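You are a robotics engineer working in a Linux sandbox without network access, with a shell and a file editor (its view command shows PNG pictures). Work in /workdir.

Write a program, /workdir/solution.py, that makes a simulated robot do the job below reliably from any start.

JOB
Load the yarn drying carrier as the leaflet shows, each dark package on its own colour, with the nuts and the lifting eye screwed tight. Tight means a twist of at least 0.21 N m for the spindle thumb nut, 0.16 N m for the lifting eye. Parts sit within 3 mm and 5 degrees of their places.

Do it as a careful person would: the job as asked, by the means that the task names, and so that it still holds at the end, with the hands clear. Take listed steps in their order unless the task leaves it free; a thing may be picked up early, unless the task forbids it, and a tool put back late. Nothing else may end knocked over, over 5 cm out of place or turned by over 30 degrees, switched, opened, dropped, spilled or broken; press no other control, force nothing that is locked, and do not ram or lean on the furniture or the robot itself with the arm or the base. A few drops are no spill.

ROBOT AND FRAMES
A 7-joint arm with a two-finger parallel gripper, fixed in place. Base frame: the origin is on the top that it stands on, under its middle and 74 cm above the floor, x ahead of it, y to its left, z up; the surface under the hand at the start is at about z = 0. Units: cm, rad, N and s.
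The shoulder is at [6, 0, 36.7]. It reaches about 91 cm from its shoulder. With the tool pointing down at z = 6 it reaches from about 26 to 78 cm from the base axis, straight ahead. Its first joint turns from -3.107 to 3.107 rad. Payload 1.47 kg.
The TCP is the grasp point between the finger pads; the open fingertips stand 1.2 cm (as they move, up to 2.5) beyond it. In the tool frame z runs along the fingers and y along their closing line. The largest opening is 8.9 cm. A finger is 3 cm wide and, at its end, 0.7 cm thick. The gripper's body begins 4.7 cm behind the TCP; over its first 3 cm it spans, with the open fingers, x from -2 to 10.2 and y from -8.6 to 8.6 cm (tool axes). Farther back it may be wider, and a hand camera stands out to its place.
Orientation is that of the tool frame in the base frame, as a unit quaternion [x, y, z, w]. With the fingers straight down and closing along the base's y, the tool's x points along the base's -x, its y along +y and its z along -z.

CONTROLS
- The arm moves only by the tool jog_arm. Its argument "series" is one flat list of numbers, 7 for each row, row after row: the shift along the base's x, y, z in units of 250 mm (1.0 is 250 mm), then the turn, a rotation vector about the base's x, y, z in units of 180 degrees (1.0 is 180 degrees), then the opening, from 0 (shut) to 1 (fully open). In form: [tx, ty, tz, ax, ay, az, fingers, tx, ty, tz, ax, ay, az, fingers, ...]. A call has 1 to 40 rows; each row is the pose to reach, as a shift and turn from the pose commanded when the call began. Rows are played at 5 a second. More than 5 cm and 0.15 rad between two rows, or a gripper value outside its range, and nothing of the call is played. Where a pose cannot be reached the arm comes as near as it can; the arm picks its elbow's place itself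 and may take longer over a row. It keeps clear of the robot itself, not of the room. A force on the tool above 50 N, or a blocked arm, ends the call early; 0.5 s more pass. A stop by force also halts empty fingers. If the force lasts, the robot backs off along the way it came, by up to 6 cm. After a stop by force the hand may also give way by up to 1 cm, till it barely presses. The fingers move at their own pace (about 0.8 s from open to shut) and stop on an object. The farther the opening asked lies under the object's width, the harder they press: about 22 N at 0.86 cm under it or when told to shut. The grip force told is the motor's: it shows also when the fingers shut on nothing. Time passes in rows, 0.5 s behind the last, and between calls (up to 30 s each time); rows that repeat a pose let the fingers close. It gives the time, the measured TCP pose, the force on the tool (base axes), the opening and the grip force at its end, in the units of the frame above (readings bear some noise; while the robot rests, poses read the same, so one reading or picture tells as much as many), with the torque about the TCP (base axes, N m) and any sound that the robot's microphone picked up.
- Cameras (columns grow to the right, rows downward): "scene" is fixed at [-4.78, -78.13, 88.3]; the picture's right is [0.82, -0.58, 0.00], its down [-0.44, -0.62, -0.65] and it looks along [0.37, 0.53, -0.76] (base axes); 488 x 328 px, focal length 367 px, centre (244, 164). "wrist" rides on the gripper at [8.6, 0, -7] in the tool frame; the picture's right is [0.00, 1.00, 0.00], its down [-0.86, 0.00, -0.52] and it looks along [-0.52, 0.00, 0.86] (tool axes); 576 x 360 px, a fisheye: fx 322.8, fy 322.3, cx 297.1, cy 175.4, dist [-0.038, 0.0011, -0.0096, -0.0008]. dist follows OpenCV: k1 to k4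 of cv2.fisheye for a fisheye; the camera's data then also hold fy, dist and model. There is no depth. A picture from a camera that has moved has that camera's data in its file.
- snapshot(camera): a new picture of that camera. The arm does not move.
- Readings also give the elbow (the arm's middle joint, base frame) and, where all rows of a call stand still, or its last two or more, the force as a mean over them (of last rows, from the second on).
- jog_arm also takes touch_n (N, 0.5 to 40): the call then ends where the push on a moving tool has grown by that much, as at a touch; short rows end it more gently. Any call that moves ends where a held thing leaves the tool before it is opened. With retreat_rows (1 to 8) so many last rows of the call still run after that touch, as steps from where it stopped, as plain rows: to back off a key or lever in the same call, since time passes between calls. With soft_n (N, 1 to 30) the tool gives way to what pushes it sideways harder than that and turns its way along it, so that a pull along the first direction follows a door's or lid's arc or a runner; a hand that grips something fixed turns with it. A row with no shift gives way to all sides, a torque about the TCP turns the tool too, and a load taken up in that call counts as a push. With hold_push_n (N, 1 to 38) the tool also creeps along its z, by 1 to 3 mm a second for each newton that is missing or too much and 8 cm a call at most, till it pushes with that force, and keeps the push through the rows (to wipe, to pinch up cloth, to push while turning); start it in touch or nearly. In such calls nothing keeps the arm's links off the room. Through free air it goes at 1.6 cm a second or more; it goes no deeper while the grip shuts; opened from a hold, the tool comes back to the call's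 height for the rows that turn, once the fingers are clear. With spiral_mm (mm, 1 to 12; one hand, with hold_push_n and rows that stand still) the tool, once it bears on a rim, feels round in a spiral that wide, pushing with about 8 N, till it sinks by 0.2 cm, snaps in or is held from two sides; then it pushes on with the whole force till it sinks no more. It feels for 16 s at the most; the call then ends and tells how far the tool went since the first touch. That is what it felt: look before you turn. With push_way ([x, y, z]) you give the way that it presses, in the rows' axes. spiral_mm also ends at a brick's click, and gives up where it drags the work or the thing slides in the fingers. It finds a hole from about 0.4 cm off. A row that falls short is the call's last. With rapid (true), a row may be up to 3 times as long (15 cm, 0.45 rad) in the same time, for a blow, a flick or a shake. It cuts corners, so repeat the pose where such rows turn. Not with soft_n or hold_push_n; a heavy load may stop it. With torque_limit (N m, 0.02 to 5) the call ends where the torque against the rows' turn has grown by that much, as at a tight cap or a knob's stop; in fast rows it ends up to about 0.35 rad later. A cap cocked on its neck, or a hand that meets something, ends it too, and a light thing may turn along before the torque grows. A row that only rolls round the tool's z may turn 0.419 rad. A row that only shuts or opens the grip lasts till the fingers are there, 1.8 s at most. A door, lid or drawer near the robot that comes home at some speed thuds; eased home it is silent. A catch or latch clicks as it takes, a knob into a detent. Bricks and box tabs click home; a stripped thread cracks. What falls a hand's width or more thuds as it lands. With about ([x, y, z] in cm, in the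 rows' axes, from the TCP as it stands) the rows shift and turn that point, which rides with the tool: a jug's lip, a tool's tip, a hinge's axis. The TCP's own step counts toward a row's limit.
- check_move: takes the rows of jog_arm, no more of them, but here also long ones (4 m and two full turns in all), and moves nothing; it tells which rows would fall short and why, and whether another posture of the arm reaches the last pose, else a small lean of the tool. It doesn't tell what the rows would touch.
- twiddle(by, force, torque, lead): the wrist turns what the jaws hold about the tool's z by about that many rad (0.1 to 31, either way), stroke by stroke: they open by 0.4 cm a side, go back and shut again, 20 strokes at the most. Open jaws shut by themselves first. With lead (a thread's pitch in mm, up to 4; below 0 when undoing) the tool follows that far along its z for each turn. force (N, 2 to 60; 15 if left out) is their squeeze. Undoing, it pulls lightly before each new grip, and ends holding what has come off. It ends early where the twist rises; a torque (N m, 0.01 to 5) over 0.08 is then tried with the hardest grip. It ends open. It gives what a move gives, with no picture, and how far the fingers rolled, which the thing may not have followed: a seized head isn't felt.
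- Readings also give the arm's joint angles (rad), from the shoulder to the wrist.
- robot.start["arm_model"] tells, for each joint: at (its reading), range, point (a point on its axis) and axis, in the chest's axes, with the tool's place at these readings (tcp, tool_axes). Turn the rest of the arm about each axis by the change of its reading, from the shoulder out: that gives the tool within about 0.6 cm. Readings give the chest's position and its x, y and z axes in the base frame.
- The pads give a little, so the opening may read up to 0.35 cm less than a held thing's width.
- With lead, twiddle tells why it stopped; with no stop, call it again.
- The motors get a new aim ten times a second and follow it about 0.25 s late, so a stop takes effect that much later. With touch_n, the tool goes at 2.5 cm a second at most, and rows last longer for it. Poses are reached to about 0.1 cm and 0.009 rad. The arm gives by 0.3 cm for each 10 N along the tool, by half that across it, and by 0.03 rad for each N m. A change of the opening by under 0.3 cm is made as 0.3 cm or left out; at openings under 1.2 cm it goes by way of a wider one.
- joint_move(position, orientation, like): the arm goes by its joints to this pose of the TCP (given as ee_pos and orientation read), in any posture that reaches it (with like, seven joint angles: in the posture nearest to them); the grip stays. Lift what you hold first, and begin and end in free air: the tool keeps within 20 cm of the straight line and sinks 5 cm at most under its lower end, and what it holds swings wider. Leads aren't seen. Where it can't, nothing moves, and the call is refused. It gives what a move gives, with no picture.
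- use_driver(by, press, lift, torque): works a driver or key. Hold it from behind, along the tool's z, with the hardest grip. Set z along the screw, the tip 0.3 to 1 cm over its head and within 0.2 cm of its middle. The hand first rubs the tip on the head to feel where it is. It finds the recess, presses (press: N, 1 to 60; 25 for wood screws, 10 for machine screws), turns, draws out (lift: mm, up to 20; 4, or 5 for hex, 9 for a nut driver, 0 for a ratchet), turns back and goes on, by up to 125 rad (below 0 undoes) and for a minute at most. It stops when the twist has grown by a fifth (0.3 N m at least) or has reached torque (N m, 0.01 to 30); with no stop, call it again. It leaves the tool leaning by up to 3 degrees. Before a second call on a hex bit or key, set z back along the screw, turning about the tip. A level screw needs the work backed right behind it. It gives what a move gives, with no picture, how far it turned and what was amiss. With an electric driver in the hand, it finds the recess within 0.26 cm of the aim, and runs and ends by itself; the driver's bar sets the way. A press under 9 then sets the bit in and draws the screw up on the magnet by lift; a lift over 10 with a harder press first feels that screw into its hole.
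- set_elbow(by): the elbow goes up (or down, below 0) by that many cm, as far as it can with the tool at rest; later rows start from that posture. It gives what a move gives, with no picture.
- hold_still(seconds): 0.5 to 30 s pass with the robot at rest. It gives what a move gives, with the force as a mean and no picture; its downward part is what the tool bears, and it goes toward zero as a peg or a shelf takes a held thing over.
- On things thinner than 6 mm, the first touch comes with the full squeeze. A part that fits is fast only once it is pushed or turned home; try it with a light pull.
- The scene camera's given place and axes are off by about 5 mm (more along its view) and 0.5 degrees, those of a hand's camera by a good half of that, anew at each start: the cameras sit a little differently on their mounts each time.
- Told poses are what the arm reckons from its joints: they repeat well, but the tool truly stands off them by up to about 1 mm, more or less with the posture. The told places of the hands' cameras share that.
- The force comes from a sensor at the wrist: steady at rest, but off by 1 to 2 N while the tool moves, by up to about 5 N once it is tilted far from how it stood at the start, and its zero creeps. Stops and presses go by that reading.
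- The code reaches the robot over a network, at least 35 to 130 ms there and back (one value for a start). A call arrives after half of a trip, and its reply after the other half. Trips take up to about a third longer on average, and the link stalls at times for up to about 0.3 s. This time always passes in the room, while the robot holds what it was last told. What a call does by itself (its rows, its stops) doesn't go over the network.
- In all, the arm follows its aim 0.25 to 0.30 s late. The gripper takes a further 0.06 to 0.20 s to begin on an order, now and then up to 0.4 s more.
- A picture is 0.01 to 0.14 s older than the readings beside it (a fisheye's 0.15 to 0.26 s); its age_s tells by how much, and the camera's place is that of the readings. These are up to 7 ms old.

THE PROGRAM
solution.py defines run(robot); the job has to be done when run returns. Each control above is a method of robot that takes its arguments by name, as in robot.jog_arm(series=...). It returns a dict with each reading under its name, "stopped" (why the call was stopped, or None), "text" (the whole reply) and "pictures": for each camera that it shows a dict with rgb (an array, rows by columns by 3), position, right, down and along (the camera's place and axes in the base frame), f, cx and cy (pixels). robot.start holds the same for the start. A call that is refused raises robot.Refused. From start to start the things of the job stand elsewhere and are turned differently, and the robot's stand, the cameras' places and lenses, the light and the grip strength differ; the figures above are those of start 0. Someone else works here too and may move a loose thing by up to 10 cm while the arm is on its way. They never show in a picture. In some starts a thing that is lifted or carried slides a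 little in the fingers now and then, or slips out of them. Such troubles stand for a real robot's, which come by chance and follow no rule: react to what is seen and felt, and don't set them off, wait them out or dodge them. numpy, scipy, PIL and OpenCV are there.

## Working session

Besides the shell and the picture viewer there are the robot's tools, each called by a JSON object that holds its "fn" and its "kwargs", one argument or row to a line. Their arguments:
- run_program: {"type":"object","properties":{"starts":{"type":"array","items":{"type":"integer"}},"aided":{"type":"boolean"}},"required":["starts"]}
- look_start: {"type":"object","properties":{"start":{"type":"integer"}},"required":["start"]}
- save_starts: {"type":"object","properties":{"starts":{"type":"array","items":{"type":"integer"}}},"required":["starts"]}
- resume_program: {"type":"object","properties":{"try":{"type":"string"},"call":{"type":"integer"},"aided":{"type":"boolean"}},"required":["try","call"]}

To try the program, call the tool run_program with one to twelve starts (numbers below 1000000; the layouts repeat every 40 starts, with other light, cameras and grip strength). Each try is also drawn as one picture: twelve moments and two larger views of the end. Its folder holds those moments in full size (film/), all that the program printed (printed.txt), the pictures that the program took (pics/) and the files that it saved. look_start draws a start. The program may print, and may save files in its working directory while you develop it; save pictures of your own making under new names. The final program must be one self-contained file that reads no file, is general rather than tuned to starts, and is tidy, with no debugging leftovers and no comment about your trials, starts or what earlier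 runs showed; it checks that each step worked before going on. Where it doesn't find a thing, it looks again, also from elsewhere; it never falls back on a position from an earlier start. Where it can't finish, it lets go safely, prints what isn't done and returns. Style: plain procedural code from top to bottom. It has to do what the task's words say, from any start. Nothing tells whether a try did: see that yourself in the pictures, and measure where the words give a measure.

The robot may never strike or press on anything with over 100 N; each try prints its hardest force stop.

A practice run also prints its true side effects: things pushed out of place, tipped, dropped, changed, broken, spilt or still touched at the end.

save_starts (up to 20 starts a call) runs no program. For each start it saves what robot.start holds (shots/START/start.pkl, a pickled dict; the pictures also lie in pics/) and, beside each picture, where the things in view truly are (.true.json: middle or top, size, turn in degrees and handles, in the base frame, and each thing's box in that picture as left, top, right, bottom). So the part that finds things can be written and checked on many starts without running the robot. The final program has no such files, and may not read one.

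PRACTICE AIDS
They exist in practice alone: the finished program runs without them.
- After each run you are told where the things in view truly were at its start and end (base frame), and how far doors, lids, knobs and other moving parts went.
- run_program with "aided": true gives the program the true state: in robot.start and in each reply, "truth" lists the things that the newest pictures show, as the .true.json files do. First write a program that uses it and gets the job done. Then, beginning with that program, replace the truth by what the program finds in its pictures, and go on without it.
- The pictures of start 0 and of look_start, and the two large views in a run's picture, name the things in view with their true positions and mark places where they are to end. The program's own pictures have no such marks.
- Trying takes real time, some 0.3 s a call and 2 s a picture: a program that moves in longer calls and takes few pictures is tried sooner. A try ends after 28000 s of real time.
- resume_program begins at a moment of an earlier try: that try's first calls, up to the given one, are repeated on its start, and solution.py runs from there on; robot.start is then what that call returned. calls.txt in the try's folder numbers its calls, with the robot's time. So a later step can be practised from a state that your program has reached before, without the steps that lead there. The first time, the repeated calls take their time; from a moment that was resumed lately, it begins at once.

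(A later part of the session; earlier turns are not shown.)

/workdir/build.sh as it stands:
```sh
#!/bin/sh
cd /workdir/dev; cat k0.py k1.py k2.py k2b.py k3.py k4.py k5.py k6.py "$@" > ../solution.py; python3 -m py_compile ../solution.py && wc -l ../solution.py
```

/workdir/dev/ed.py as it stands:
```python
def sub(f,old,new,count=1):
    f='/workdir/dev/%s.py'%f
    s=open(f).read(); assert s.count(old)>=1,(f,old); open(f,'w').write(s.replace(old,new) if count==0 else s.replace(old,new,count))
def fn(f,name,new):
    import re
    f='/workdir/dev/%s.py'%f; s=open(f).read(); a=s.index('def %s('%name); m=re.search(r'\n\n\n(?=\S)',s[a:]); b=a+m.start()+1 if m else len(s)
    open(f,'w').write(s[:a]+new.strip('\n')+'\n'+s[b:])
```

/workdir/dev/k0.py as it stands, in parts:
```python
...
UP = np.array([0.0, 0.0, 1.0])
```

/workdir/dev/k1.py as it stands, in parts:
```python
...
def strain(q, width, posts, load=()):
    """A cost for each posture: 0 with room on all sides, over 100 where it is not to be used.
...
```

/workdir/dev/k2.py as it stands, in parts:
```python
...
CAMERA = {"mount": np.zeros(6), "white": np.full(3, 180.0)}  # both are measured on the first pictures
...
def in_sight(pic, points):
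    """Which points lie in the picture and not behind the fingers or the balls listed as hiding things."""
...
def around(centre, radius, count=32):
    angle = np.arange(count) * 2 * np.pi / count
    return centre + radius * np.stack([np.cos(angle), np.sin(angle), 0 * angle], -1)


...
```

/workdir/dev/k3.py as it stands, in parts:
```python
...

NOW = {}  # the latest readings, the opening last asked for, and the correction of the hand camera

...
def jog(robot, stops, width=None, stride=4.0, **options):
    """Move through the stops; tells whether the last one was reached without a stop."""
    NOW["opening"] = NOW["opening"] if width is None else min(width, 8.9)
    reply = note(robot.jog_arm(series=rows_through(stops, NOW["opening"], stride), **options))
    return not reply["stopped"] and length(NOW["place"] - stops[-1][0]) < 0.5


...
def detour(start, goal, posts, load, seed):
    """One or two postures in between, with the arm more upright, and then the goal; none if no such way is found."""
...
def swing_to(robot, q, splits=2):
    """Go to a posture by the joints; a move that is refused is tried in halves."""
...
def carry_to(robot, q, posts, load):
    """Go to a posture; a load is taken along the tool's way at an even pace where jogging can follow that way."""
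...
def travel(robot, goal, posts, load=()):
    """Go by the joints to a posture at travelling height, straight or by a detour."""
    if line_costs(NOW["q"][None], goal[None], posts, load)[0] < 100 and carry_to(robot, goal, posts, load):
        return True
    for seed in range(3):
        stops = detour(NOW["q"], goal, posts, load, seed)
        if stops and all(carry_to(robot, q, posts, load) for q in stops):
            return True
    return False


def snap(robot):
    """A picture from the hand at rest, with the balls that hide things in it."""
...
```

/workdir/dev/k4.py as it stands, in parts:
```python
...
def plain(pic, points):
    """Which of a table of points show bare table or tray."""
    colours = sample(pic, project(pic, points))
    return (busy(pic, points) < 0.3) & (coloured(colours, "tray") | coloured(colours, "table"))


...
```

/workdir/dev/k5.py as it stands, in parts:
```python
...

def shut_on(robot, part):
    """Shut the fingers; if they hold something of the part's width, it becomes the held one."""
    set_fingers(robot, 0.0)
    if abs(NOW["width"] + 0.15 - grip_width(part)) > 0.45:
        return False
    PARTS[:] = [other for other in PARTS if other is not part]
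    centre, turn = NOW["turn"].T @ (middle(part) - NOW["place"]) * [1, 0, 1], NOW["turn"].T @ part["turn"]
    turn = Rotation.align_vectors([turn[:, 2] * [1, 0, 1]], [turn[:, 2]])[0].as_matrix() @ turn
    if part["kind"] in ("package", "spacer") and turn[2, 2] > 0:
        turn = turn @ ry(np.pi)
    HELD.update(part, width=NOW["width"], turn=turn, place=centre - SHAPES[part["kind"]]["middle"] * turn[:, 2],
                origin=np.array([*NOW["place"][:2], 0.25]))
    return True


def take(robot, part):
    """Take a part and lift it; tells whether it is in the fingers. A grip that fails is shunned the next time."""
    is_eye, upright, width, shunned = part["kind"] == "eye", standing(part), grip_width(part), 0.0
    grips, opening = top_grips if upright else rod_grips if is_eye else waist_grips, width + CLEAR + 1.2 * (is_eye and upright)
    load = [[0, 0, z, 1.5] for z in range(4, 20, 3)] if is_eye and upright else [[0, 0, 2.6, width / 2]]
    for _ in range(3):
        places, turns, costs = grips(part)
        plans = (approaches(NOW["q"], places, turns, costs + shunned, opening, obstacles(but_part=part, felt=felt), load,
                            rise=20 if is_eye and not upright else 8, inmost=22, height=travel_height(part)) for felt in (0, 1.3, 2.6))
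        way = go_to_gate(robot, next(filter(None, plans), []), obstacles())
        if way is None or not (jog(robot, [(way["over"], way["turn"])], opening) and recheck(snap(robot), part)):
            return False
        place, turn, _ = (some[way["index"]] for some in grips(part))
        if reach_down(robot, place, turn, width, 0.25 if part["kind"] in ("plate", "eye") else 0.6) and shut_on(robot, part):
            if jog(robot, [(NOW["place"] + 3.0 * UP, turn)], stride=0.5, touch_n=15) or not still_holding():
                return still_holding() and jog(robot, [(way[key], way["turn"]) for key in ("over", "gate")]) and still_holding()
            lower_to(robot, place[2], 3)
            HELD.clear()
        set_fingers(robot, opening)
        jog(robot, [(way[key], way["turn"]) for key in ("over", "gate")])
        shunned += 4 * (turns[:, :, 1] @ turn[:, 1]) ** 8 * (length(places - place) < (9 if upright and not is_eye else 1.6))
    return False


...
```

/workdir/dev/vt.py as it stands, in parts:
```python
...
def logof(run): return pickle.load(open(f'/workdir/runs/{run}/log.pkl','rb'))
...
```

```bash
cd /workdir/dev; mkdir -p old/v38; cp k*.py old/v38/; cat > /tmp/p.py <<'E'
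from ed import *
sub('k3.py','''    """Go by the joints to a posture at travelling height, straight or by a detour."""
    if line_costs''','''    """Go by the joints to a posture at travelling height, straight or by a detour.

    From a tight place with no way on, the arm returns to where it last set out with room."""
    if strain(NOW["q"][None], NOW["width"], posts, load)[0] < 100 or "roomy" not in NOW:
        NOW["roomy"] = NOW["q"]
    if line_costs''')
sub('k3.py','''        if stops and all(carry_to(robot, q, posts, load) for q in stops):
            return True
    return False
''','''        if stops and all(carry_to(robot, q, posts, load) for q in stops):
            return True
    if strain(NOW["q"][None], NOW["width"], posts, load)[0] > 100:
        swing_to(robot, NOW["roomy"])
    return False
''')
sub('k3.py','''NOW = {}  # the latest readings, the opening last asked for, and the correction of the hand camera''','''NOW = {}  # the latest readings, the opening last asked for, and the last posture that had room on all sides''')
sub('k5.py','''def take(robot, part):''','''def foot_is_covered(eye):
    """Whether something lies right at the lying eye's foot, and so may lie on it."""
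    beyond = eye["place"] - 1.6 * eye["turn"][:, 2]
    area = np.array([around(beyond, radius) for radius in (0.4, 0.8, 1.2)])
    seen = np.array([in_sight(pic, area) for pic in eye["pics"]])
    return (seen & ~np.array([plain(pic, area) for pic in eye["pics"]])).sum() > 0.75 * seen.sum()


def take(robot, part):''')
sub('k5.py','''shut_on(robot, part):
            if jog(''','''shut_on(robot, part):
            if is_eye and not upright and foot_is_covered(part):
                jog(robot, [(NOW["place"] + 0.7 * UP + out * part["turn"][:, 2], turn) for out in (0, 4)], stride=0.5, touch_n=5)
            if jog(''')
E
PYTHONPATH=. python3 /tmp/p.py; grep -n 'NOW\[' k*.py | grep -v -E 'NOW\["(place|turn|q|width|force|opening|roomy)"\]' | head; sed -n '/^def eye_in/,/^def /p' k*.py; cat > /tmp/t.py <<'E'
exec(open('/workdir/dev/vt.py').read())
import glob
for r in sorted(glob.glob('/workdir/runs/03[78]_*')):
    run=r.split('/')[-1]; L=logof(run); done=set(); out=[]
    for l in L:
        for p in l['parts']:
            if p['kind']=='eye' and p['turn'][2,2]<0.5 and p['pics'] and len(l['stacks'][2])==5 and l['p'][2]<30 and not l['held'] and tuple(p['pics']) not in done:
                done.add(tuple(p['pics'])); CAMERA.update(l['cam'])
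                eye=dict(p,pics=[L[i]['pic'] for i in p['pics']])
                beyond = eye["place"] - 1.6 * eye["turn"][:, 2]
                area = np.array([around(beyond, radius) for radius in (0.4, 0.8, 1.2)])
                seen = np.array([in_sight(pic, area) for pic in eye["pics"]])
                v=(seen & ~np.array([plain(pic, area) for pic in eye["pics"]])).sum()/max(seen.sum(),1)
                out.append('%.2f(%d)%s'%(v,len(eye['pics']),'*' if foot_is_covered(eye) else ''))
    print(run,out)
E
python3 /tmp/t.py
```

```text
def eye_in(pics, yarn):
    """The lifting eye, standing, leaning or lying, or None. yarn: the middles of things that are yellow too."""
    yellow = np.concatenate([1.61 * RING, [[x, 0, -2.5] for x in (-0.4, 0, 0.4)] * 2])
    bare = np.concatenate([2.8 * RING[::2], [[0, 0, 0]] * 4, [[0, 0, -4.4]] * 2])
    headings, rolls = (g.ravel() for g in np.meshgrid(np.arange(36) * np.pi / 18, np.arange(12) * np.pi / 12))
    rings = []
    for point in crossings(pics, "yellow", 3.0, 8.0, lambda p: p[2] < 23 and all(length(p - other) > 3.4 for other in yarn)):
        lean = 0.0 if point[2] > 16.3 else np.arccos((point[2] - 1.4) / 16.5)
        turns = rz(headings) @ ry(lean) @ rz(rolls)
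        places = point + 0.4 * turns[:, :, 2]
        seen = nearest(pics, point)
        score = sum(sign * coloured(sample(pic, project(pic, places[:, None] + spots @ turns.transpose(0, 2, 1))), "yellow").mean(1)
                    for pic in seen for sign, spots in ((1, yellow), (-1, bare))) / max(len(seen), 1)
        give = [1, 1, 1] + [0.15 if lean else 0.02] * 2 + [0.3]
        for i in np.argsort(-score)[:4] if seen else []:
            if score[i] > 0.25:
                place, turn, quality = fit(seen, RING_EDGES, places[i], turns[i], give, (6, 4, 3, 2, 1.2))
                rings.append((quality + score[i], place, turn, seen, give))
    if not rings:
        return None
    _, place, turn, seen, give = max(rings, key=lambda ring: ring[0])
    place, turn, quality = fit_eye(seen, place, turn, give, 0.6 if turn[2, 2] < 0.5 else -0.6)
    if quality < 0.42 or place[2] < 0:
        return None
    return dict(kind="eye", name="eye", place=place - RING_Z * turn[:, 2], turn=turn, pics=seen)


# Round parts from any side, about the middle of their widest part, which is that high over the foot.
WAIST = {"package": 2.9, "spacer": 0.6, "plate": 0.37, "nut": 1.15}
ONE_WAY = ("plate", "nut")  # the others may go on with either end up
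OUTLINES = {kind: shifted(SHAPES[kind]["edges"], -WAIST[kind] * UP) for kind in WAIST}
OUTLINES["nut"] = np.concatenate([flanks(1.45, -0.3, 0.3, 4), rim(1.42, 0.55, -1, count=24), rim(1.42, -0.55, 1, count=24)])
UNDERSIDES = dict(OUTLINES, plate=np.concatenate([rim(2.55, 0.3), rim(0.88, 0.37, count=30)]))
# Their bands of colour: radius, height, the way that they face along the axis (0 is outward), and colour (None is the yarn's).
BANDS = {"package": [(2.85, z, 0, None) for z in (-1.7, 0, 1.7)]
         + [(r, s * z, s, colour) for s in (1, -1) for r, z, colour in ((2.15, 2.65, None), (1.35, 2.9, "dark"))],
         "spacer": [(2.4, 0, 0, "orange")] + [(r, 0.6 * s, s, "orange") for s in (1, -1) for r in (1.2, 2.1)],
         "plate": [(1.15, 0.83, 1, "steel"), (1.5, 0.7, 1, "ridged"), (1.7, -0.37, -1, "steel"), (1.7, -0.37, -1, "smooth")],
         "nut": [(0.47, 0.65, 1, "brass"), (1.0, 0.55, 1, "dark"), (1.35, 0, 0, "dark"), (1.3, -0.55, -1, "dark"),
                 (1.05, -0.85, 0, "brass"), (0.55, -1.15, -1, "brass"), (0.85, -1.15, -1, "brass")]}


def likeness(pics, kind, name, centres, turns, unseen=0.0):
Traceback (most recent call last):
  File "/tmp/p.py", line 2, in <module>
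    sub('k3.py','''    """Go by the joints to a posture at travelling height, straight or by a detour."""
    ~~~^^^^^^^^^^^^^^^^^^^^^^^^^^^^^^^^^^^^^^^^^^^^^^^^^^^^^^^^^^^^^^^^^^^^^^^^^^^^^^^^^^^^^^^^^^^^^^^^^^
        if line_costs''','''    """Go by the joints to a posture at travelling height, straight or by a detour.
        ^^^^^^^^^^^^^^^^^^^^^^^^^^^^^^^^^^^^^^^^^^^^^^^^^^^^^^^^^^^^^^^^^^^^^^^^^^^^^^^^^^^^^^^^^^^^^^^^^^^^^^^
    ...<3 lines>...
            NOW["roomy"] = NOW["q"]
            ^^^^^^^^^^^^^^^^^^^^^^^
        if line_costs''')
        ^^^^^^^^^^^^^^^^^
  File "/workdir/dev/ed.py", line 3, in sub
    s=open(f).read(); assert s.count(old)>=1,(f,old); open(f,'w').write(s.replace(old,new) if count==0 else s.replace(old,new,count))
      ~~~~^^^
FileNotFoundError: [Errno 2] No such file or directory: '/workdir/dev/k3.py.py'
Traceback (most recent call last):
  File "/tmp/t.py", line 14, in <module>
    out.append('%.2f(%d)%s'%(v,len(eye['pics']),'*' if foot_is_covered(eye) else ''))
                                                       ^^^^^^^^^^^^^^^
NameError: name 'foot_is_covered' is not defined
```

```bash
cd /workdir/dev; sed -i "s/'k3.py'/'k3'/; s/'k5.py'/'k5'/" /tmp/p.py; PYTHONPATH=. python3 /tmp/p.py; python3 /tmp/t.py
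```

```text
037_start100 ['0.48(5)', '0.48(4)', '0.22(4)']
037_start101 []
037_start102 ['0.97(5)*', '0.03(4)']
037_start80 ['0.58(5)', '0.34(4)']
037_start91 ['0.01(4)', '0.22(3)', '0.42(4)']
037_start92 ['0.05(4)', '0.04(4)']
037_start93 []
037_start94 ['0.13(5)', '0.16(4)', '0.14(4)']
037_start95 ['0.70(4)', '0.70(4)']
037_start96 ['0.43(5)', '0.09(4)']
037_start97 []
037_start98 ['0.58(5)', '0.45(4)', '0.23(4)']
038_start103 []
038_start106 []
038_start108 ['0.87(5)*', '0.83(4)*']
038_start112 []
038_start117 []
038_start119 ['0.06(5)', '0.09(3)', '0.14(3)', '0.14(3)', '0.24(4)']
038_start126 ['0.96(5)*', '0.24(4)']
038_start135 ['0.82(4)*', '0.76(4)*']
038_start140 ['0.56(5)', '0.47(3)']
038_start87 ['0.27(5)', '0.18(4)']
038_start89 ['1.00(5)*', '1.00(4)*', '0.12(4)', '0.55(5)']
038_start99 []
```

```bash
cd /workdir/dev; sed -i 's/sum() > 0.75 \* seen.sum()/sum() > 0.9 * seen.sum()/' k5.py; cd ..; ./build.sh; python3 dev/lint.py; wc -l solution.py; grep -n -iE "debug|trace|pickle|open\(|truth|start [0-9]|trial|earlier run" solution.py; sed -n 1,30p solution.py; python3 - <<'E'
import importlib.util,numpy as np,pickle
s=importlib.util.spec_from_file_location('s','/workdir/solution.py'); m=importlib.util.module_from_spec(s); s.loader.exec_module(m)
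print('ok',m.run)
E
sed -n '/^def travel(/,/^def snap/p;/^def foot_is_covered/,/^def holding_upright/p' solution.py
```

```text
1727 ../solution.py
unused ['run'] twice set()
long [(251, 141), (871, 144), (1143, 146), (1169, 143), (1212, 141), (1214, 143), (1396, 147), (1472, 141)]
[]
1727 solution.py
"""Load the yarn drying carrier. Lengths are in cm and angles in rad, in the base frame."""
import re

import cv2
import numpy as np
from scipy.optimize import least_squares
from scipy.spatial.transform import Rotation

UP = np.array([0.0, 0.0, 1.0])

# ---------------------------------------------------------------- the arm's shape

SHOULDER = np.array([6.0, 0.0, 36.7])
LIMITS = np.array([[-3.054, 3.054], [-2.025, 2.059], [-3.054, 3.054], [-0.052, 3.159],
                   [-3.054, 3.054], [-1.658, 3.107], [-3.054, 3.054]])
# Balls that fill the links: link, x, y, z, radius.
ARM_BALLS = np.array([
    [0, 0, 0, 0, 6.5], [0, 0, 4, 0, 6.0],
    [1, 0, 8, 0, 5.2], [1, 0, 7.5, 6, 5.2], [1, 0, 4, 11, 5.2], [1, 0, 0, 16, 4.6],
    [2, 0, 0, -7, 4.5], [2, 4, -1.5, -1, 4.8],
    [3, 0, -6.5, 0, 4.5], [3, -4, -6, 4, 4.3], [3, -7.75, -3, 9, 4.2], [3, -7.75, 0, 15, 4.0],
    [4, 0, 0, -14, 3.9], [4, 0, -1.5, -9.5, 3.8], [4, 0, -3, -5, 3.6], [4, 0, -3, 0, 3.8],
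    [5, 0, 2, 0, 4.0], [5, -4, 1.5, 0, 4.0], [5, -7.6, 0, 0, 4.2], [5, -7.6, 0, 4.5, 4.0]])
# Balls that fill the gripper's body and the camera, in the tool frame: x, y, z, radius.
HAND_BALLS = np.array([
    [0, 0, -16.5, 4.0], [0, 1.8, -13, 3.7], [0, -1.8, -13, 3.7], [0, 2.2, -10, 3.3], [0, -2.2, -10, 3.3],
    [0, 0, -7.3, 2.7], [0, 2.8, -7.3, 2.7], [0, -2.8, -7.3, 2.7], [-4.4, 0, -10, 2.3],
    [4.2, 0, -12, 1.3], [6.6, 0, -10.2, 1.2], [9.3, 0, -8.1, 1.9]])
STAND_LOW, STAND_HIGH = np.array([-13.5, -13.5, 6.5]), np.array([13.5, 22.0, 9.7])
# Upright posts: x, y, radius, top.
ok <function run at 0x7fb2566060c0>
def travel(robot, goal, posts, load=()):
    """Go by the joints to a posture at travelling height, straight or by a detour.

    From a tight place with no way on, the arm returns to where it last set out with room."""
    if strain(NOW["q"][None], NOW["width"], posts, load)[0] < 100 or "roomy" not in NOW:
        NOW["roomy"] = NOW["q"]
    if line_costs(NOW["q"][None], goal[None], posts, load)[0] < 100 and carry_to(robot, goal, posts, load):
        return True
    for seed in range(3):
        stops = detour(NOW["q"], goal, posts, load, seed)
        if stops and all(carry_to(robot, q, posts, load) for q in stops):
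            return True
    if strain(NOW["q"][None], NOW["width"], posts, load)[0] > 100:
        swing_to(robot, NOW["roomy"])
    return False


def snap(robot):
def foot_is_covered(eye):
    """Whether something lies right at the lying eye's foot, and so may lie on it."""
    beyond = eye["place"] - 1.6 * eye["turn"][:, 2]
    area = np.array([around(beyond, radius) for radius in (0.4, 0.8, 1.2)])
    seen = np.array([in_sight(pic, area) for pic in eye["pics"]])
    return (seen & ~np.array([plain(pic, area) for pic in eye["pics"]])).sum() > 0.9 * seen.sum()


def take(robot, part):
    """Take a part and lift it; tells whether it is in the fingers. A grip that fails is shunned the next time."""
    is_eye, upright, width, shunned = part["kind"] == "eye", standing(part), grip_width(part), 0.0
    grips, opening = top_grips if upright else rod_grips if is_eye else waist_grips, width + CLEAR + 1.2 * (is_eye and upright)
    load = [[0, 0, z, 1.5] for z in range(4, 20, 3)] if is_eye and upright else [[0, 0, 2.6, width / 2]]
    for _ in range(3):
        places, turns, costs = grips(part)
        plans = (approaches(NOW["q"], places, turns, costs + shunned, opening, obstacles(but_part=part, felt=felt), load,
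                            rise=20 if is_eye and not upright else 8, inmost=22, height=travel_height(part)) for felt in (0, 1.3, 2.6))
        way = go_to_gate(robot, next(filter(None, plans), []), obstacles())
        if way is None or not (jog(robot, [(way["over"], way["turn"])], opening) and recheck(snap(robot), part)):
            return False
        place, turn, _ = (some[way["index"]] for some in grips(part))
        if reach_down(robot, place, turn, width, 0.25 if part["kind"] in ("plate", "eye") else 0.6) and shut_on(robot, part):
            if is_eye and not upright and foot_is_covered(part):
                jog(robot, [(NOW["place"] + 0.7 * UP + out * part["turn"][:, 2], turn) for out in (0, 4)], stride=0.5, touch_n=5)
            if jog(robot, [(NOW["place"] + 3.0 * UP, turn)], stride=0.5, touch_n=15) or not still_holding():
                return still_holding() and jog(robot, [(way[key], way["turn"]) for key in ("over", "gate")]) and still_holding()
            lower_to(robot, place[2], 3)
            HELD.clear()
        set_fingers(robot, opening)
        jog(robot, [(way[key], way["turn"]) for key in ("over", "gate")])
        shunned += 4 * (turns[:, :, 1] @ turn[:, 1]) ** 8 * (length(places - place) < (9 if upright and not is_eye else 1.6))
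    return False


def holding_upright(spot):
```

{"fn": "run_program", "kwargs": {
  "starts": [120,121,122,123,124,127,128,129,130,131,132,133]
}}

```text
start 120: the program ran to its end; ended at 1491 s after 985 calls; force stops 0; side effects: none; picture: runs/039_start120/film.png
truly, at the start (base frame, cm): drying carrier middle [26.8, -17.5, 9.2], turned -91.0 degrees; red yarn package middle [40.6, 11.7, 3.5], turned -114.0 degrees; pink yarn package middle [20.6, 22.6, 3.4], turned -96.0 degrees; package spacer middle [38.9, -62.6, 0.6], turned 130.0 degrees; top plate middle [30.0, -34.8, 1.1], turned -90.0 degrees; green yarn package middle [19.3, 10.8, 3.4], turned 83.0 degrees; yellow yarn package middle [27.9, 13.8, 3.4], turned 13.0 degrees; package spacer middle [39.5, -43.0, 1.1], turned -90.0 degrees; top plate middle [26.1, -41.8, 1.1], turned 0.0 degrees; blue yarn package middle [30.0, 21.6, 3.4], turned -96.0 degrees; white yarn package middle [39.5, 20.7, 3.4], turned -96.0 degrees; package spacer middle [39.5, -51.2, 1.1], turned -90.0 degrees; top plate middle [33.0, -52.6, 1.1], turned -1.0 degrees; spindle thumb nut middle [22.2, -32.8, 1.4], turned 139.0 degrees; spindle thumb nut middle [20.5, -43.0, 1.4], turned -90.0 degrees; spindle thumb nut middle [22.2, -48.8, 1.4], turned -30.0 degrees
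truly, at the end (base frame, cm): drying carrier middle [26.6, -17.4, 9.2], turned -92.0 degrees; red yarn package middle [30.0, -11.8, 5.9], turned -144.0 degrees; pink yarn package middle [30.1, -12.0, 12.9], turned 127.0 degrees; top plate middle [20.1, -17.1, 16.4], turned -152.0 degrees; green yarn package middle [20.0, -17.0, 5.9], turned -9.0 degrees; yellow yarn package middle [20.1, -17.0, 12.9], turned -92.0 degrees; top plate middle [29.6, -23.2, 16.4], turned 13.0 degrees; blue yarn package middle [29.6, -23.2, 5.9], turned 115.0 degrees; white yarn package middle [29.6, -23.2, 12.9], turned -157.0 degrees; package spacer middle [30.1, -12.0, 9.4], turned 17.0 degrees; top plate middle [30.1, -11.9, 16.4], turned 111.0 degrees; spindle thumb nut middle [20.1, -17.1, 17.8], turned 50.0 degrees; spindle thumb nut middle [29.6, -23.1, 17.8], turned -124.0 degrees; spindle thumb nut middle [30.1, -11.9, 17.8], turned -21.0 degrees; lifting eye middle [26.6, -17.4, 13.4], turned -120.0 degrees; drying carrier leaflet middle [57.1, -12.4, 13.3], turned -91.0 degrees
The carrier is loaded, and the nuts and the eye are tight.

start 121: the program ran to its end; ended at 1572 s after 1052 calls; force stops 0; side effects: none; picture: runs/039_start121/film.png
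truly, at the start (base frame, cm): drying carrier middle [26.6, 18.9, 9.2], turned -86.0 degrees; red yarn package middle [41.3, 42.8, 3.5], turned 114.0 degrees; pink yarn package middle [17.1, 51.4, 3.5], turned 28.0 degrees; package spacer middle [37.5, 1.0, 1.1], turned -89.0 degrees; top plate middle [28.0, 0.8, 1.1], turned -89.0 degrees; green yarn package middle [20.1, 38.0, 3.4], turned -88.0 degrees; yellow yarn package middle [29.6, 38.3, 3.4], turned -88.0 degrees; package spacer middle [37.6, -7.2, 1.1], turned -89.0 degrees; top plate middle [28.1, -7.4, 1.1], turned -89.0 degrees; blue yarn package middle [25.1, 56.0, 3.5], turned 89.0 degrees; white yarn package middle [38.5, 54.7, 3.4], turned -88.0 degrees; package spacer middle [37.7, -15.4, 1.1], turned -89.0 degrees; top plate middle [28.2, -15.6, 1.1], turned -89.0 degrees; spindle thumb nut middle [18.5, 0.7, 1.4], turned -89.0 degrees; spindle thumb nut middle [20.7, -8.1, 1.4], turned -153.0 degrees; spindle thumb nut middle [20.5, -17.1, 1.4], turned 84.0 degrees
truly, at the end (base frame, cm): drying carrier middle [26.6, 18.9, 9.2], turned -86.0 degrees; red yarn package middle [29.4, 24.7, 5.9], turned 84.0 degrees; pink yarn package middle [29.5, 24.7, 12.9], turned -17.0 degrees; package spacer middle [20.1, 18.4, 9.4], turned -30.0 degrees; top plate middle [29.4, 24.7, 16.4], turned -65.0 degrees; green yarn package middle [20.1, 18.4, 5.9], turned -120.0 degrees; yellow yarn package middle [20.1, 18.4, 12.9], turned -119.0 degrees; package spacer middle [30.2, 13.5, 9.4], turned -86.0 degrees; top plate middle [30.2, 13.6, 16.4], turned -30.0 degrees; blue yarn package middle [30.3, 13.6, 5.9], turned 103.0 degrees; white yarn package middle [30.2, 13.6, 12.9], turned -73.0 degrees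; top plate middle [20.1, 18.4, 16.4], turned -45.0 degrees; spindle thumb nut middle [20.1, 18.4, 17.8], turned -96.0 degrees; spindle thumb nut middle [30.2, 13.5, 17.8], turned -147.0 degrees; spindle thumb nut middle [29.4, 24.7, 17.8], turned -151.0 degrees; lifting eye middle [26.6, 18.9, 13.4], turned 0.0 degrees
The carrier is loaded, and the nuts and the eye are tight.

start 122: the program ran to its end; ended at 1883 s after 1202 calls; force stops 0; side effects: none; picture: runs/039_start122/film.png
truly, at the start (base frame, cm): drying carrier middle [26.6, 13.3, 9.2], turned -85.0 degrees; red yarn package middle [38.7, 38.0, 3.4], turned 59.0 degrees; pink yarn package middle [20.5, 50.3, 3.4], turned -89.0 degrees; package spacer middle [39.5, -4.8, 1.1], turned -90.0 degrees; top plate middle [30.0, -4.8, 1.1], turned -90.0 degrees; green yarn package middle [26.3, 35.5, 3.4], turned -79.0 degrees; yellow yarn package middle [27.5, 52.8, 3.5], turned -1.0 degrees; package spacer middle [39.5, -13.0, 1.1], turned -90.0 degrees; top plate middle [30.0, -13.0, 1.1], turned -90.0 degrees; blue yarn package middle [29.1, 44.4, 3.4], turned 75.0 degrees; white yarn package middle [39.5, 50.6, 3.4], turned -89.0 degrees; package spacer middle [36.9, -33.9, 0.6], turned 16.0 degrees; top plate middle [27.3, -33.7, 0.6], turned -168.0 degrees; spindle thumb nut middle [20.5, -4.8, 1.4], turned -90.0 degrees; spindle thumb nut middle [22.5, -12.1, 1.4], turned 134.0 degrees; spindle thumb nut middle [20.5, -21.2, 1.4], turned -90.0 degrees
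truly, at the end (base frame, cm): drying carrier middle [26.6, 13.3, 9.2], turned -85.0 degrees; red yarn package middle [29.4, 19.0, 5.9], turned 73.0 degrees; pink yarn package middle [29.4, 19.1, 12.9], turned -120.0 degrees; package spacer middle [29.4, 19.1, 9.4], turned 110.0 degrees; top plate middle [29.4, 19.1, 16.4], turned -45.0 degrees; green yarn package middle [20.1, 12.6, 5.9], turned -47.0 degrees; yellow yarn package middle [20.2, 12.7, 12.9], turned 89.0 degrees; top plate middle [20.2, 12.7, 16.4], turned -15.0 degrees; blue yarn package middle [30.3, 7.9, 5.9], turned 74.0 degrees; white yarn package middle [30.4, 7.9, 12.9], turned -59.0 degrees; package spacer middle [20.1, 12.7, 9.4], turned 135.0 degrees; top plate middle [30.4, 7.9, 16.4], turned -136.0 degrees; spindle thumb nut middle [20.1, 12.7, 17.8], turned -53.0 degrees; spindle thumb nut middle [29.4, 19.1, 17.8], turned -159.0 degrees; spindle thumb nut middle [30.3, 7.9, 17.8], turned -54.0 degrees; lifting eye middle [26.6, 13.3, 13.4], turned -60.0 degrees
The carrier is loaded, and the nuts and the eye are tight.

start 123: the program ran to its end; ended at 1242 s after 845 calls; force stops 0; side effects: none; picture: runs/039_start123/film.png
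truly, at the start (base frame, cm): drying carrier middle [25.4, 19.8, 9.2], turned -85.0 degrees; red yarn package middle [40.8, 42.6, 3.5], turned 90.0 degrees; pink yarn package middle [20.7, 55.5, 3.4], turned -94.0 degrees; package spacer middle [39.1, 1.0, 1.1], turned -92.0 degrees; top plate middle [29.6, 1.2, 1.1], turned -92.0 degrees; green yarn package middle [18.9, 44.7, 3.4], turned 1.0 degrees; yellow yarn package middle [28.9, 47.0, 3.4], turned -99.0 degrees; package spacer middle [38.9, -7.2, 1.1], turned -92.0 degrees; top plate middle [29.4, -7.0, 1.1], turned -92.0 degrees; blue yarn package middle [30.2, 54.8, 3.4], turned -94.0 degrees; white yarn package middle [39.7, 54.1, 3.4], turned -94.0 degrees; package spacer middle [26.0, -27.5, 0.6], turned 34.0 degrees; top plate middle [33.0, -15.6, 1.1], turned -104.0 degrees; spindle thumb nut middle [20.1, 1.5, 1.4], turned -92.0 degrees; spindle thumb nut middle [20.0, -9.8, 1.4], turned -5.0 degrees; spindle thumb nut middle [19.7, -14.9, 1.4], turned -92.0 degrees
truly, at the end (base frame, cm): drying carrier middle [25.2, 19.8, 9.2], turned -84.0 degrees; red yarn package middle [27.9, 25.7, 5.9], turned 30.0 degrees; pink yarn package middle [27.9, 25.7, 12.9], turned -153.0 degrees; package spacer middle [18.8, 19.0, 9.4], turned -11.0 degrees; top plate middle [27.9, 25.7, 16.4], turned -46.0 degrees; green yarn package middle [18.9, 19.1, 5.9], turned -67.0 degrees; yellow yarn package middle [18.7, 19.1, 12.9], turned -173.0 degrees; top plate middle [29.0, 14.5, 16.4], turned -14.0 degrees; blue yarn package middle [29.2, 14.5, 5.9], turned -61.0 degrees; white yarn package middle [29.1, 14.5, 12.9], turned 177.0 degrees; package spacer middle [27.8, 25.7, 9.4], turned 79.0 degrees;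 top plate middle [18.7, 19.1, 16.4], turned -73.0 degrees; spindle thumb nut middle [18.8, 19.1, 17.8], turned -80.0 degrees; spindle thumb nut middle [29.1, 14.5, 17.8], turned 26.0 degrees; spindle thumb nut middle [27.9, 25.7, 17.8], turned 39.0 degrees; lifting eye middle [25.2, 19.8, 13.4], turned 0.0 degrees
The carrier is loaded, and the nuts and the eye are tight.

start 124: the program ran to its end; ended at 1296 s after 918 calls; force stops 0; side effects: none; picture: runs/039_start124/film.png
truly, at the start (base frame, cm): drying carrier middle [24.3, 22.6, 9.2], turned -88.0 degrees; red yarn package middle [37.4, 42.5, 3.4], turned -95.0 degrees; pink yarn package middle [23.4, 51.8, 3.4], turned 113.0 degrees; package spacer middle [36.5, 6.7, 1.1], turned -97.0 degrees; top plate middle [29.1, -25.2, 0.6], turned 112.0 degrees; green yarn package middle [18.4, 44.2, 3.4], turned -95.0 degrees; yellow yarn package middle [27.9, 43.4, 3.4], turned -95.0 degrees; package spacer middle [39.0, -20.9, 0.6], turned -130.0 degrees; top plate middle [30.0, -3.0, 1.1], turned -90.0 degrees; blue yarn package middle [24.3, 61.5, 3.4], turned -143.0 degrees; white yarn package middle [41.1, 61.0, 3.6], turned -152.0 degrees; package spacer middle [39.5, -11.2, 1.1], turned -90.0 degrees; top plate middle [30.0, -11.2, 1.1], turned -90.0 degrees; spindle thumb nut middle [23.1, 7.9, 1.4], turned -138.0 degrees; spindle thumb nut middle [20.8, -6.8, 1.4], turned 3.0 degrees; spindle thumb nut middle [22.6, -1.1, 1.4], turned -66.0 degrees
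truly, at the end (base frame, cm): drying carrier middle [24.3, 22.5, 9.2], turned -88.0 degrees; red yarn package middle [27.5, 28.2, 5.9], turned -65.0 degrees; pink yarn package middle [27.5, 28.3, 12.9], turned 128.0 degrees; package spacer middle [17.9, 22.3, 9.4], turned -69.0 degrees; top plate middle [27.4, 28.3, 16.4], turned 128.0 degrees; green yarn package middle [17.9, 22.3, 5.9], turned -64.0 degrees; yellow yarn package middle [17.9, 22.3, 12.9], turned -65.0 degrees; top plate middle [27.7, 17.1, 16.4], turned -72.0 degrees; blue yarn package middle [27.8, 17.0, 5.9], turned 171.0 degrees; white yarn package middle [27.8, 17.0, 12.9], turned -167.0 degrees; top plate middle [17.9, 22.3, 16.4], turned -60.0 degrees; spindle thumb nut middle [17.8, 22.3, 17.8], turned -133.0 degrees; spindle thumb nut middle [27.4, 28.3, 17.8], turned 40.0 degrees; spindle thumb nut middle [27.7, 17.0, 17.8], turned -90.0 degrees; lifting eye middle [24.3, 22.5, 13.4], turned 0.0 degrees; fittings tray middle [30.0, -3.1, 0.7], turned -90.0 degrees
The carrier is loaded, and the nuts and the eye are tight.

start 127: the program ran to its end; ended at 1994 s after 1227 calls; force stops 0; side effects: none; picture: runs/039_start127/film.png
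truly, at the start (base frame, cm): drying carrier middle [26.7, 23.6, 9.2], turned -85.0 degrees; red yarn package middle [49.0, 52.9, 2.9], turned 86.0 degrees; pink yarn package middle [21.3, 51.7, 3.4], turned -41.0 degrees; package spacer middle [39.5, 5.2, 1.1], turned -90.0 degrees; top plate middle [30.0, 5.2, 1.1], turned -90.0 degrees; green yarn package middle [20.5, 43.1, 3.4], turned -90.0 degrees; yellow yarn package middle [30.0, 43.0, 3.4], turned -90.0 degrees; package spacer middle [37.5, -23.4, 0.6], turned -34.0 degrees; top plate middle [34.5, -2.8, 1.1], turned -53.0 degrees; blue yarn package middle [30.0, 59.0, 3.4], turned -90.0 degrees; white yarn package middle [41.5, 61.8, 3.7], turned 17.0 degrees; package spacer middle [39.5, -11.2, 1.1], turned -90.0 degrees; top plate middle [25.7, -20.3, 0.6], turned 117.0 degrees; spindle thumb nut middle [20.5, 5.2, 1.4], turned -90.0 degrees; spindle thumb nut middle [22.6, -1.1, 1.4], turned -100.0 degrees; spindle thumb nut middle [32.5, -12.1, 1.4], turned -175.0 degrees
truly, at the end (base frame, cm): drying carrier middle [26.7, 23.6, 9.2], turned -85.0 degrees; red yarn package middle [29.5, 29.4, 5.9], turned 42.0 degrees; pink yarn package middle [29.5, 29.4, 12.9], turned -41.0 degrees; package spacer middle [20.3, 23.1, 9.4], turned -32.0 degrees; top plate middle [20.3, 23.1, 16.4], turned -59.0 degrees; green yarn package middle [20.2, 23.1, 5.9], turned -150.0 degrees; yellow yarn package middle [20.3, 23.1, 12.9], turned -60.0 degrees; package spacer middle [29.5, 29.5, 9.4], turned 71.0 degrees; top plate middle [30.4, 18.2, 16.4], turned -7.0 degrees; blue yarn package middle [30.5, 18.2, 5.9], turned -74.0 degrees; white yarn package middle [30.4, 18.2, 12.9], turned -13.0 degrees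; package spacer middle [30.4, 18.2, 9.4], turned -61.0 degrees; top plate middle [29.5, 29.4, 16.4], turned -124.0 degrees; spindle thumb nut middle [20.3, 23.1, 17.8], turned -55.0 degrees; spindle thumb nut middle [30.4, 18.2, 17.8], turned -140.0 degrees; spindle thumb nut middle [29.5, 29.5, 17.8], turned 3.0 degrees
The carrier is loaded, and the nuts and the eye are tight.

start 128: the program ran to its end; ended at 1257 s after 889 calls; force stops 0; side effects: none; picture: runs/039_start128/film.png
truly, at the start (base frame, cm): drying carrier middle [27.3, 23.7, 9.2], turned -97.0 degrees; red yarn package middle [40.1, 45.8, 3.4], turned -87.0 degrees; pink yarn package middle [20.5, 61.0, 3.4], turned -87.0 degrees; package spacer middle [39.5, 5.2, 1.1], turned -90.0 degrees; top plate middle [30.0, 5.2, 1.1], turned -90.0 degrees; green yarn package middle [19.0, 49.2, 3.5], turned -16.0 degrees; yellow yarn package middle [27.1, 53.2, 3.4], turned 11.0 degrees; package spacer middle [39.5, -3.0, 1.1], turned -90.0 degrees; top plate middle [30.0, -3.0, 1.1], turned -90.0 degrees; blue yarn package middle [30.0, 61.4, 3.4], turned -87.0 degrees; white yarn package middle [39.4, 61.8, 3.4], turned -87.0 degrees; package spacer middle [37.7, -21.6, 0.6], turned 164.0 degrees; top plate middle [27.4, -20.7, 0.6], turned -48.0 degrees; spindle thumb nut middle [22.4, 5.6, 1.4], turned 22.0 degrees; spindle thumb nut middle [22.5, -0.5, 1.4], turned 176.0 degrees; spindle thumb nut middle [20.5, -11.2, 1.4], turned -90.0 degrees
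truly, at the end (base frame, cm): drying carrier middle [27.3, 23.6, 9.2], turned -96.0 degrees; red yarn package middle [31.1, 28.8, 5.9], turned -131.0 degrees; pink yarn package middle [31.1, 28.9, 12.9], turned -57.0 degrees; package spacer middle [20.9, 24.3, 9.4], turned -75.0 degrees; top plate middle [31.2, 28.8, 16.4], turned -60.0 degrees; green yarn package middle [20.9, 24.3, 5.9], turned -29.0 degrees; yellow yarn package middle [20.9, 24.3, 12.9], turned 70.0 degrees; package spacer middle [30.0, 17.7, 9.4], turned -14.0 degrees; top plate middle [30.0, 17.7, 16.4], turned -14.0 degrees; blue yarn package middle [29.8, 17.7, 5.9], turned -131.0 degrees; white yarn package middle [29.9, 17.7, 12.9], turned -103.0 degrees; package spacer middle [31.2, 28.8, 9.4], turned -149.0 degrees; top plate middle [20.9, 24.3, 16.4], turned -2.0 degrees; spindle thumb nut middle [20.8, 24.3, 17.8], turned 29.0 degrees; spindle thumb nut middle [29.9, 17.7, 17.8], turned 120.0 degrees; spindle thumb nut middle [31.1, 28.8, 17.8], turned -157.0 degrees
The carrier is loaded, and the nuts and the eye are tight.

start 129: the program ran to its end; ended at 2389 s after 1422 calls; force stops 0; side effects: none; picture: runs/039_start129/film.png
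truly, at the start (base frame, cm): drying carrier middle [25.5, -7.1, 9.2], turned -88.0 degrees; red yarn package middle [41.7, 16.6, 3.5], turned 31.0 degrees; pink yarn package middle [23.0, 25.7, 3.4], turned -88.0 degrees; package spacer middle [34.9, -54.2, 0.6], turned 32.0 degrees; top plate middle [30.0, -24.8, 1.1], turned -90.0 degrees; green yarn package middle [20.6, 13.1, 3.4], turned -90.0 degrees; yellow yarn package middle [33.1, 11.2, 3.4], turned -106.0 degrees; package spacer middle [39.5, -33.0, 1.1], turned -90.0 degrees; top plate middle [30.0, -33.0, 1.1], turned -90.0 degrees; blue yarn package middle [30.0, 29.0, 3.4], turned -90.0 degrees; white yarn package middle [36.9, 25.1, 3.7], turned 43.0 degrees; package spacer middle [39.5, -41.2, 1.1], turned -90.0 degrees; top plate middle [24.4, -55.1, 0.6], turned -77.0 degrees; spindle thumb nut middle [23.3, -26.5, 1.4], turned -143.0 degrees; spindle thumb nut middle [20.5, -33.0, 1.4], turned -90.0 degrees; spindle thumb nut middle [22.5, -41.8, 1.4], turned 60.0 degrees
truly, at the end (base frame, cm): drying carrier middle [25.5, -7.1, 9.2], turned -88.0 degrees; red yarn package middle [28.6, -1.5, 5.9], turned 29.0 degrees; pink yarn package middle [28.6, -1.4, 12.9], turned -149.0 degrees; package spacer middle [28.5, -1.4, 9.4], turned 37.0 degrees; top plate middle [29.0, -12.7, 16.4], turned -61.0 degrees; green yarn package middle [18.9, -7.3, 5.9], turned -136.0 degrees; yellow yarn package middle [19.0, -7.4, 12.9], turned -76.0 degrees; package spacer middle [19.0, -7.2, 9.4], turned 90.0 degrees; top plate middle [19.0, -7.4, 16.4], turned 0.0 degrees; blue yarn package middle [29.0, -12.6, 5.9], turned -150.0 degrees; white yarn package middle [29.0, -12.7, 12.9], turned 59.0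 degrees; package spacer middle [29.0, -12.7, 9.4], turned 18.0 degrees; top plate middle [28.6, -1.5, 16.4], turned -112.0 degrees; spindle thumb nut middle [19.0, -7.3, 17.8], turned 125.0 degrees; spindle thumb nut middle [28.9, -12.7, 17.8], turned -140.0 degrees; spindle thumb nut middle [28.6, -1.4, 17.8], turned 145.0 degrees
The carrier is loaded, and the nuts and the eye are tight.

start 130: the program ran to its end; ended at 1320 s after 893 calls; force stops 0; side effects: none; picture: runs/039_start130/film.png
truly, at the start (base frame, cm): drying carrier middle [25.1, 13.3, 9.2], turned -88.0 degrees; red yarn package middle [39.0, 36.2, 3.4], turned -4.0 degrees; pink yarn package middle [21.5, 50.1, 3.4], turned -95.0 degrees; package spacer middle [39.5, -4.8, 1.1], turned -90.0 degrees; top plate middle [30.0, -4.8, 1.1], turned -90.0 degrees; green yarn package middle [20.2, 34.2, 3.4], turned -95.0 degrees; yellow yarn package middle [27.2, 41.6, 3.4], turned -127.0 degrees; package spacer middle [39.5, -13.0, 1.1], turned -90.0 degrees; top plate middle [26.2, -31.4, 0.6], turned 79.0 degrees; blue yarn package middle [31.0, 49.3, 3.4], turned -95.0 degrees; white yarn package middle [40.4, 48.5, 3.4], turned -95.0 degrees; package spacer middle [39.5, -21.2, 1.1], turned -90.0 degrees; top plate middle [37.3, -33.0, 0.6], turned -19.0 degrees; spindle thumb nut middle [23.4, -3.8, 1.4], turned -142.0 degrees; spindle thumb nut middle [21.7, -10.9, 1.4], turned 102.0 degrees; spindle thumb nut middle [20.5, -21.2, 1.4], turned -90.0 degrees
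truly, at the end (base frame, cm): drying carrier middle [25.1, 13.6, 9.2], turned -86.0 degrees; red yarn package middle [27.8, 19.4, 5.9], turned 30.0 degrees; pink yarn package middle [27.9, 19.4, 12.9], turned -78.0 degrees; top plate middle [28.8, 8.2, 16.4], turned -105.0 degrees; green yarn package middle [18.7, 13.1, 5.9], turned -169.0 degrees; yellow yarn package middle [18.6, 13.1, 12.9], turned 25.0 degrees; top plate middle [18.7, 13.1, 16.4], turned 6.0 degrees; blue yarn package middle [28.6, 8.2, 5.9], turned -77.0 degrees; white yarn package middle [28.8, 8.2, 12.9], turned 162.0 degrees; top plate middle [27.9, 19.4, 16.4], turned 28.0 degrees; spindle thumb nut middle [18.6, 13.1, 17.8], turned -71.0 degrees; spindle thumb nut middle [28.7, 8.2, 17.8], turned 98.0 degrees; spindle thumb nut middle [27.9, 19.4, 17.8], turned -65.0 degrees; lifting eye middle [25.1, 13.6, 13.4], turned 0.0 degrees; drying carrier leaflet middle [57.3, 14.5, 13.3], turned -90.0 degrees; package tray middle [30.3, 41.3, 1.8], turned -95.0 degrees
The carrier is loaded, and the nuts and the eye are tight.

start 131: the program ran to its end; ended at 1555 s after 1046 calls; force stops 0; side effects: none; picture: runs/039_start131/film.png
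truly, at the start (base frame, cm): drying carrier middle [32.9, 14.3, 9.2], turned -180.0 degrees; red yarn package middle [37.4, 30.2, 3.6], turned -93.0 degrees; pink yarn package middle [20.5, 49.0, 3.4], turned -90.0 degrees; package spacer middle [39.5, -4.8, 1.1], turned -90.0 degrees; top plate middle [30.0, -4.8, 1.1], turned -90.0 degrees; green yarn package middle [19.6, 36.4, 3.4], turned -27.0 degrees; yellow yarn package middle [30.0, 33.0, 3.4], turned -90.0 degrees; package spacer middle [39.5, -13.0, 1.1], turned -90.0 degrees; top plate middle [31.8, -17.8, 1.1], turned -65.0 degrees; blue yarn package middle [30.6, 44.3, 3.4], turned -134.0 degrees; white yarn package middle [39.5, 49.0, 3.4], turned -90.0 degrees; package spacer middle [27.5, -30.8, 0.6], turned 59.0 degrees; top plate middle [38.0, -31.3, 0.6], turned -17.0 degrees; spindle thumb nut middle [23.0, -4.1, 1.4], turned -4.0 degrees; spindle thumb nut middle [20.5, -13.0, 1.4], turned -90.0 degrees; spindle thumb nut middle [22.3, -22.4, 1.4], turned -117.0 degrees
truly, at the end (base frame, cm): drying carrier middle [32.7, 14.2, 9.2], turned -179.0 degrees; red yarn package middle [38.3, 10.9, 5.9], turned -135.0 degrees; pink yarn package middle [38.4, 11.0, 12.9], turned 16.0 degrees; package spacer middle [32.6, 20.6, 9.4], turned -90.0 degrees; top plate middle [27.1, 10.8, 16.4], turned -31.0 degrees; green yarn package middle [32.5, 20.6, 5.9], turned -59.0 degrees; yellow yarn package middle [32.6, 20.6, 12.9], turned -119.0 degrees; package spacer middle [27.1, 10.8, 9.4], turned -90.0 degrees; top plate middle [32.6, 20.6, 16.4], turned -53.0 degrees; blue yarn package middle [27.0, 10.8, 5.9], turned 147.0 degrees; white yarn package middle [27.1, 10.7, 12.9], turned -165.0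 degrees; top plate middle [38.4, 11.0, 16.4], turned 27.0 degrees; spindle thumb nut middle [32.5, 20.7, 17.8], turned -25.0 degrees; spindle thumb nut middle [38.3, 11.0, 17.8], turned -162.0 degrees; spindle thumb nut middle [27.1, 10.8, 17.8], turned 165.0 degrees; lifting eye middle [32.7, 14.2, 13.4], turned -150.0 degrees
The carrier is loaded, and the nuts and the eye are tight.

start 132: the program ran to its end; ended at 1395 s after 956 calls; force stops 0; side effects: none; picture: runs/039_start132/film.png
truly, at the start (base frame, cm): drying carrier middle [30.5, -5.1, 9.2], turned -136.0 degrees; red yarn package middle [57.0, 4.0, 3.4], turned -27.0 degrees; pink yarn package middle [46.8, 20.1, 3.4], turned -5.0 degrees; package spacer middle [28.1, -27.8, 1.1], turned -135.0 degrees; top plate middle [21.4, -21.1, 1.1], turned -135.0 degrees; green yarn package middle [39.8, 12.9, 3.4], turned -134.0 degrees; yellow yarn package middle [50.3, 9.2, 3.4], turned -149.0 degrees; package spacer middle [18.7, -36.1, 1.1], turned 159.0 degrees; top plate middle [15.6, -26.9, 1.1], turned -135.0 degrees; blue yarn package middle [57.7, 17.7, 3.4], turned -134.0 degrees; white yarn package middle [51.3, 27.8, 3.6], turned 145.0 degrees; package spacer middle [9.3, -46.4, 0.6], turned 139.0 degrees; top plate middle [9.8, -32.7, 1.1], turned -135.0 degrees; spindle thumb nut middle [14.6, -14.3, 1.4], turned -135.0 degrees; spindle thumb nut middle [3.1, -25.9, 1.4], turned -135.0 degrees; lifting eye middle [63.2, 16.0, 1.6], turned -19.0 degrees
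truly, at the end (base frame, cm): drying carrier middle [30.5, -5.1, 9.2], turned -136.0 degrees; red yarn package middle [36.9, -3.5, 5.9], turned -44.0 degrees; pink yarn package middle [36.8, -3.6, 12.9], turned -40.0 degrees; package spacer middle [26.0, -0.5, 9.4], turned 29.0 degrees; top plate middle [36.8, -3.6, 16.4], turned -136.0 degrees; green yarn package middle [26.1, -0.4, 5.9], turned -93.0 degrees; yellow yarn package middle [26.0, -0.5, 12.9], turned -149.0 degrees; package spacer middle [28.8, -11.4, 9.4], turned -124.0 degrees; top plate middle [26.0, -0.4, 16.4], turned 164.0 degrees; blue yarn package middle [28.8, -11.4, 5.9], turned 150.0 degrees; white yarn package middle [28.7, -11.4, 12.9], turned 159.0 degrees; package spacer middle [36.9, -3.5, 9.4], turned -176.0 degrees; top plate middle [28.7, -11.4, 16.4], turned -152.0 degrees; spindle thumb nut middle [28.7, -11.4, 17.8], turned -128.0 degrees; spindle thumb nut middle [26.0, -0.4, 17.8], turned 58.0 degrees; spindle thumb nut middle [36.8, -3.6, 17.8], turned -143.0 degrees
The carrier is loaded, and the nuts and the eye are tight.

start 133: the program ran to its end; ended at 1218 s after 862 calls; force stops 0; side effects: none; picture: runs/039_start133/film.png
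truly, at the start (base frame, cm): drying carrier middle [27.3, 9.4, 9.2], turned -86.0 degrees; red yarn package middle [37.9, 27.9, 3.4], turned -92.0 degrees; pink yarn package middle [16.7, 41.5, 3.5], turned 93.0 degrees; package spacer middle [39.5, -9.8, 1.1], turned -90.0 degrees; top plate middle [30.0, -9.8, 1.1], turned -90.0 degrees; green yarn package middle [18.9, 28.7, 3.4], turned -92.0 degrees; yellow yarn package middle [26.6, 33.2, 3.4], turned -88.0 degrees; package spacer middle [39.5, -18.0, 1.1], turned -90.0 degrees; top plate middle [30.0, -18.0, 1.1], turned -90.0 degrees; blue yarn package middle [29.1, 44.3, 3.4], turned -92.0 degrees; white yarn package middle [38.6, 43.9, 3.4], turned -92.0 degrees; package spacer middle [33.6, -24.7, 1.1], turned 92.0 degrees; top plate middle [30.1, -37.6, 0.6], turned 66.0 degrees; spindle thumb nut middle [20.5, -9.8, 1.4], turned -90.0 degrees; spindle thumb nut middle [21.8, -16.8, 1.4], turned -85.0 degrees; spindle thumb nut middle [20.5, -28.8, 1.4], turned -20.0 degrees
truly, at the end (base frame, cm): drying carrier middle [27.3, 9.4, 9.2], turned -86.0 degrees; red yarn package middle [30.1, 15.2, 5.9], turned -90.0 degrees; pink yarn package middle [30.1, 15.2, 12.9], turned 18.0 degrees; package spacer middle [20.8, 8.8, 9.4], turned 73.0 degrees; top plate middle [30.9, 4.0, 16.4], turned -60.0 degrees; green yarn package middle [20.8, 8.9, 5.9], turned -166.0 degrees; yellow yarn package middle [20.8, 8.9, 12.9], turned 122.0 degrees; package spacer middle [30.1, 15.2, 9.4], turned -64.0 degrees; top plate middle [20.8, 8.9, 16.4], turned 75.0 degrees; blue yarn package middle [31.0, 4.0, 5.9], turned -106.0 degrees; white yarn package middle [30.9, 4.0, 12.9], turned -166.0 degrees; top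 plate middle [30.2, 15.2, 16.4], turned 80.0 degrees; spindle thumb nut middle [31.0, 4.0, 17.8], turned -126.0 degrees; spindle thumb nut middle [30.1, 15.2, 17.8], turned 43.0 degrees; spindle thumb nut middle [20.8, 8.9, 17.8], turned -148.0 degrees; lifting eye middle [27.3, 9.4, 13.4], turned 0.0 degrees
The carrier is loaded, and the nuts and the eye are tight.
```

```bash
cd /workdir; python3 - <<'E'
from PIL import Image, ImageDraw
import glob,os
out=Image.new('RGB',(4*480,3*300))
for i,n in enumerate([120,121,122,123,124,127,128,129,130,131,132,133]):
    fs=sorted(glob.glob(f'runs/039_start{n}/pics/*_wrist.png'),key=lambda f:int(os.path.basename(f).split('_')[0]))
    im=Image.open(fs[-1]).resize((480,300)); ImageDraw.Draw(im).text((5,5),f'{n} {os.path.basename(fs[-1])}',fill=(255,0,0))
    out.paste(im,((i%4)*480,(i//4)*300))
out.save('/tmp/m.png')
out=Image.new('RGB',(2*960,2*300))
for i,n in enumerate([127,128,129,132]):
    im=Image.open(f'runs/039_start{n}/film.png'); im=im.crop((0,600,1280,1000)).resize((960,300),Image.LANCZOS)
    out.paste(im,((i%2)*960,(i//2)*300))
out.save('/tmp/m2.png')
E
ls runs/039_start129; head -3 runs/039_start129/calls.txt; cmp solution.py runs/039_start129/solution.py && echo same
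```

```text
calls.txt
film
film.png
pics
printed.txt
solution.py
1 1.2 s jog_arm
2 7.0 s joint_move
3 8.1 s hold_still
same
```

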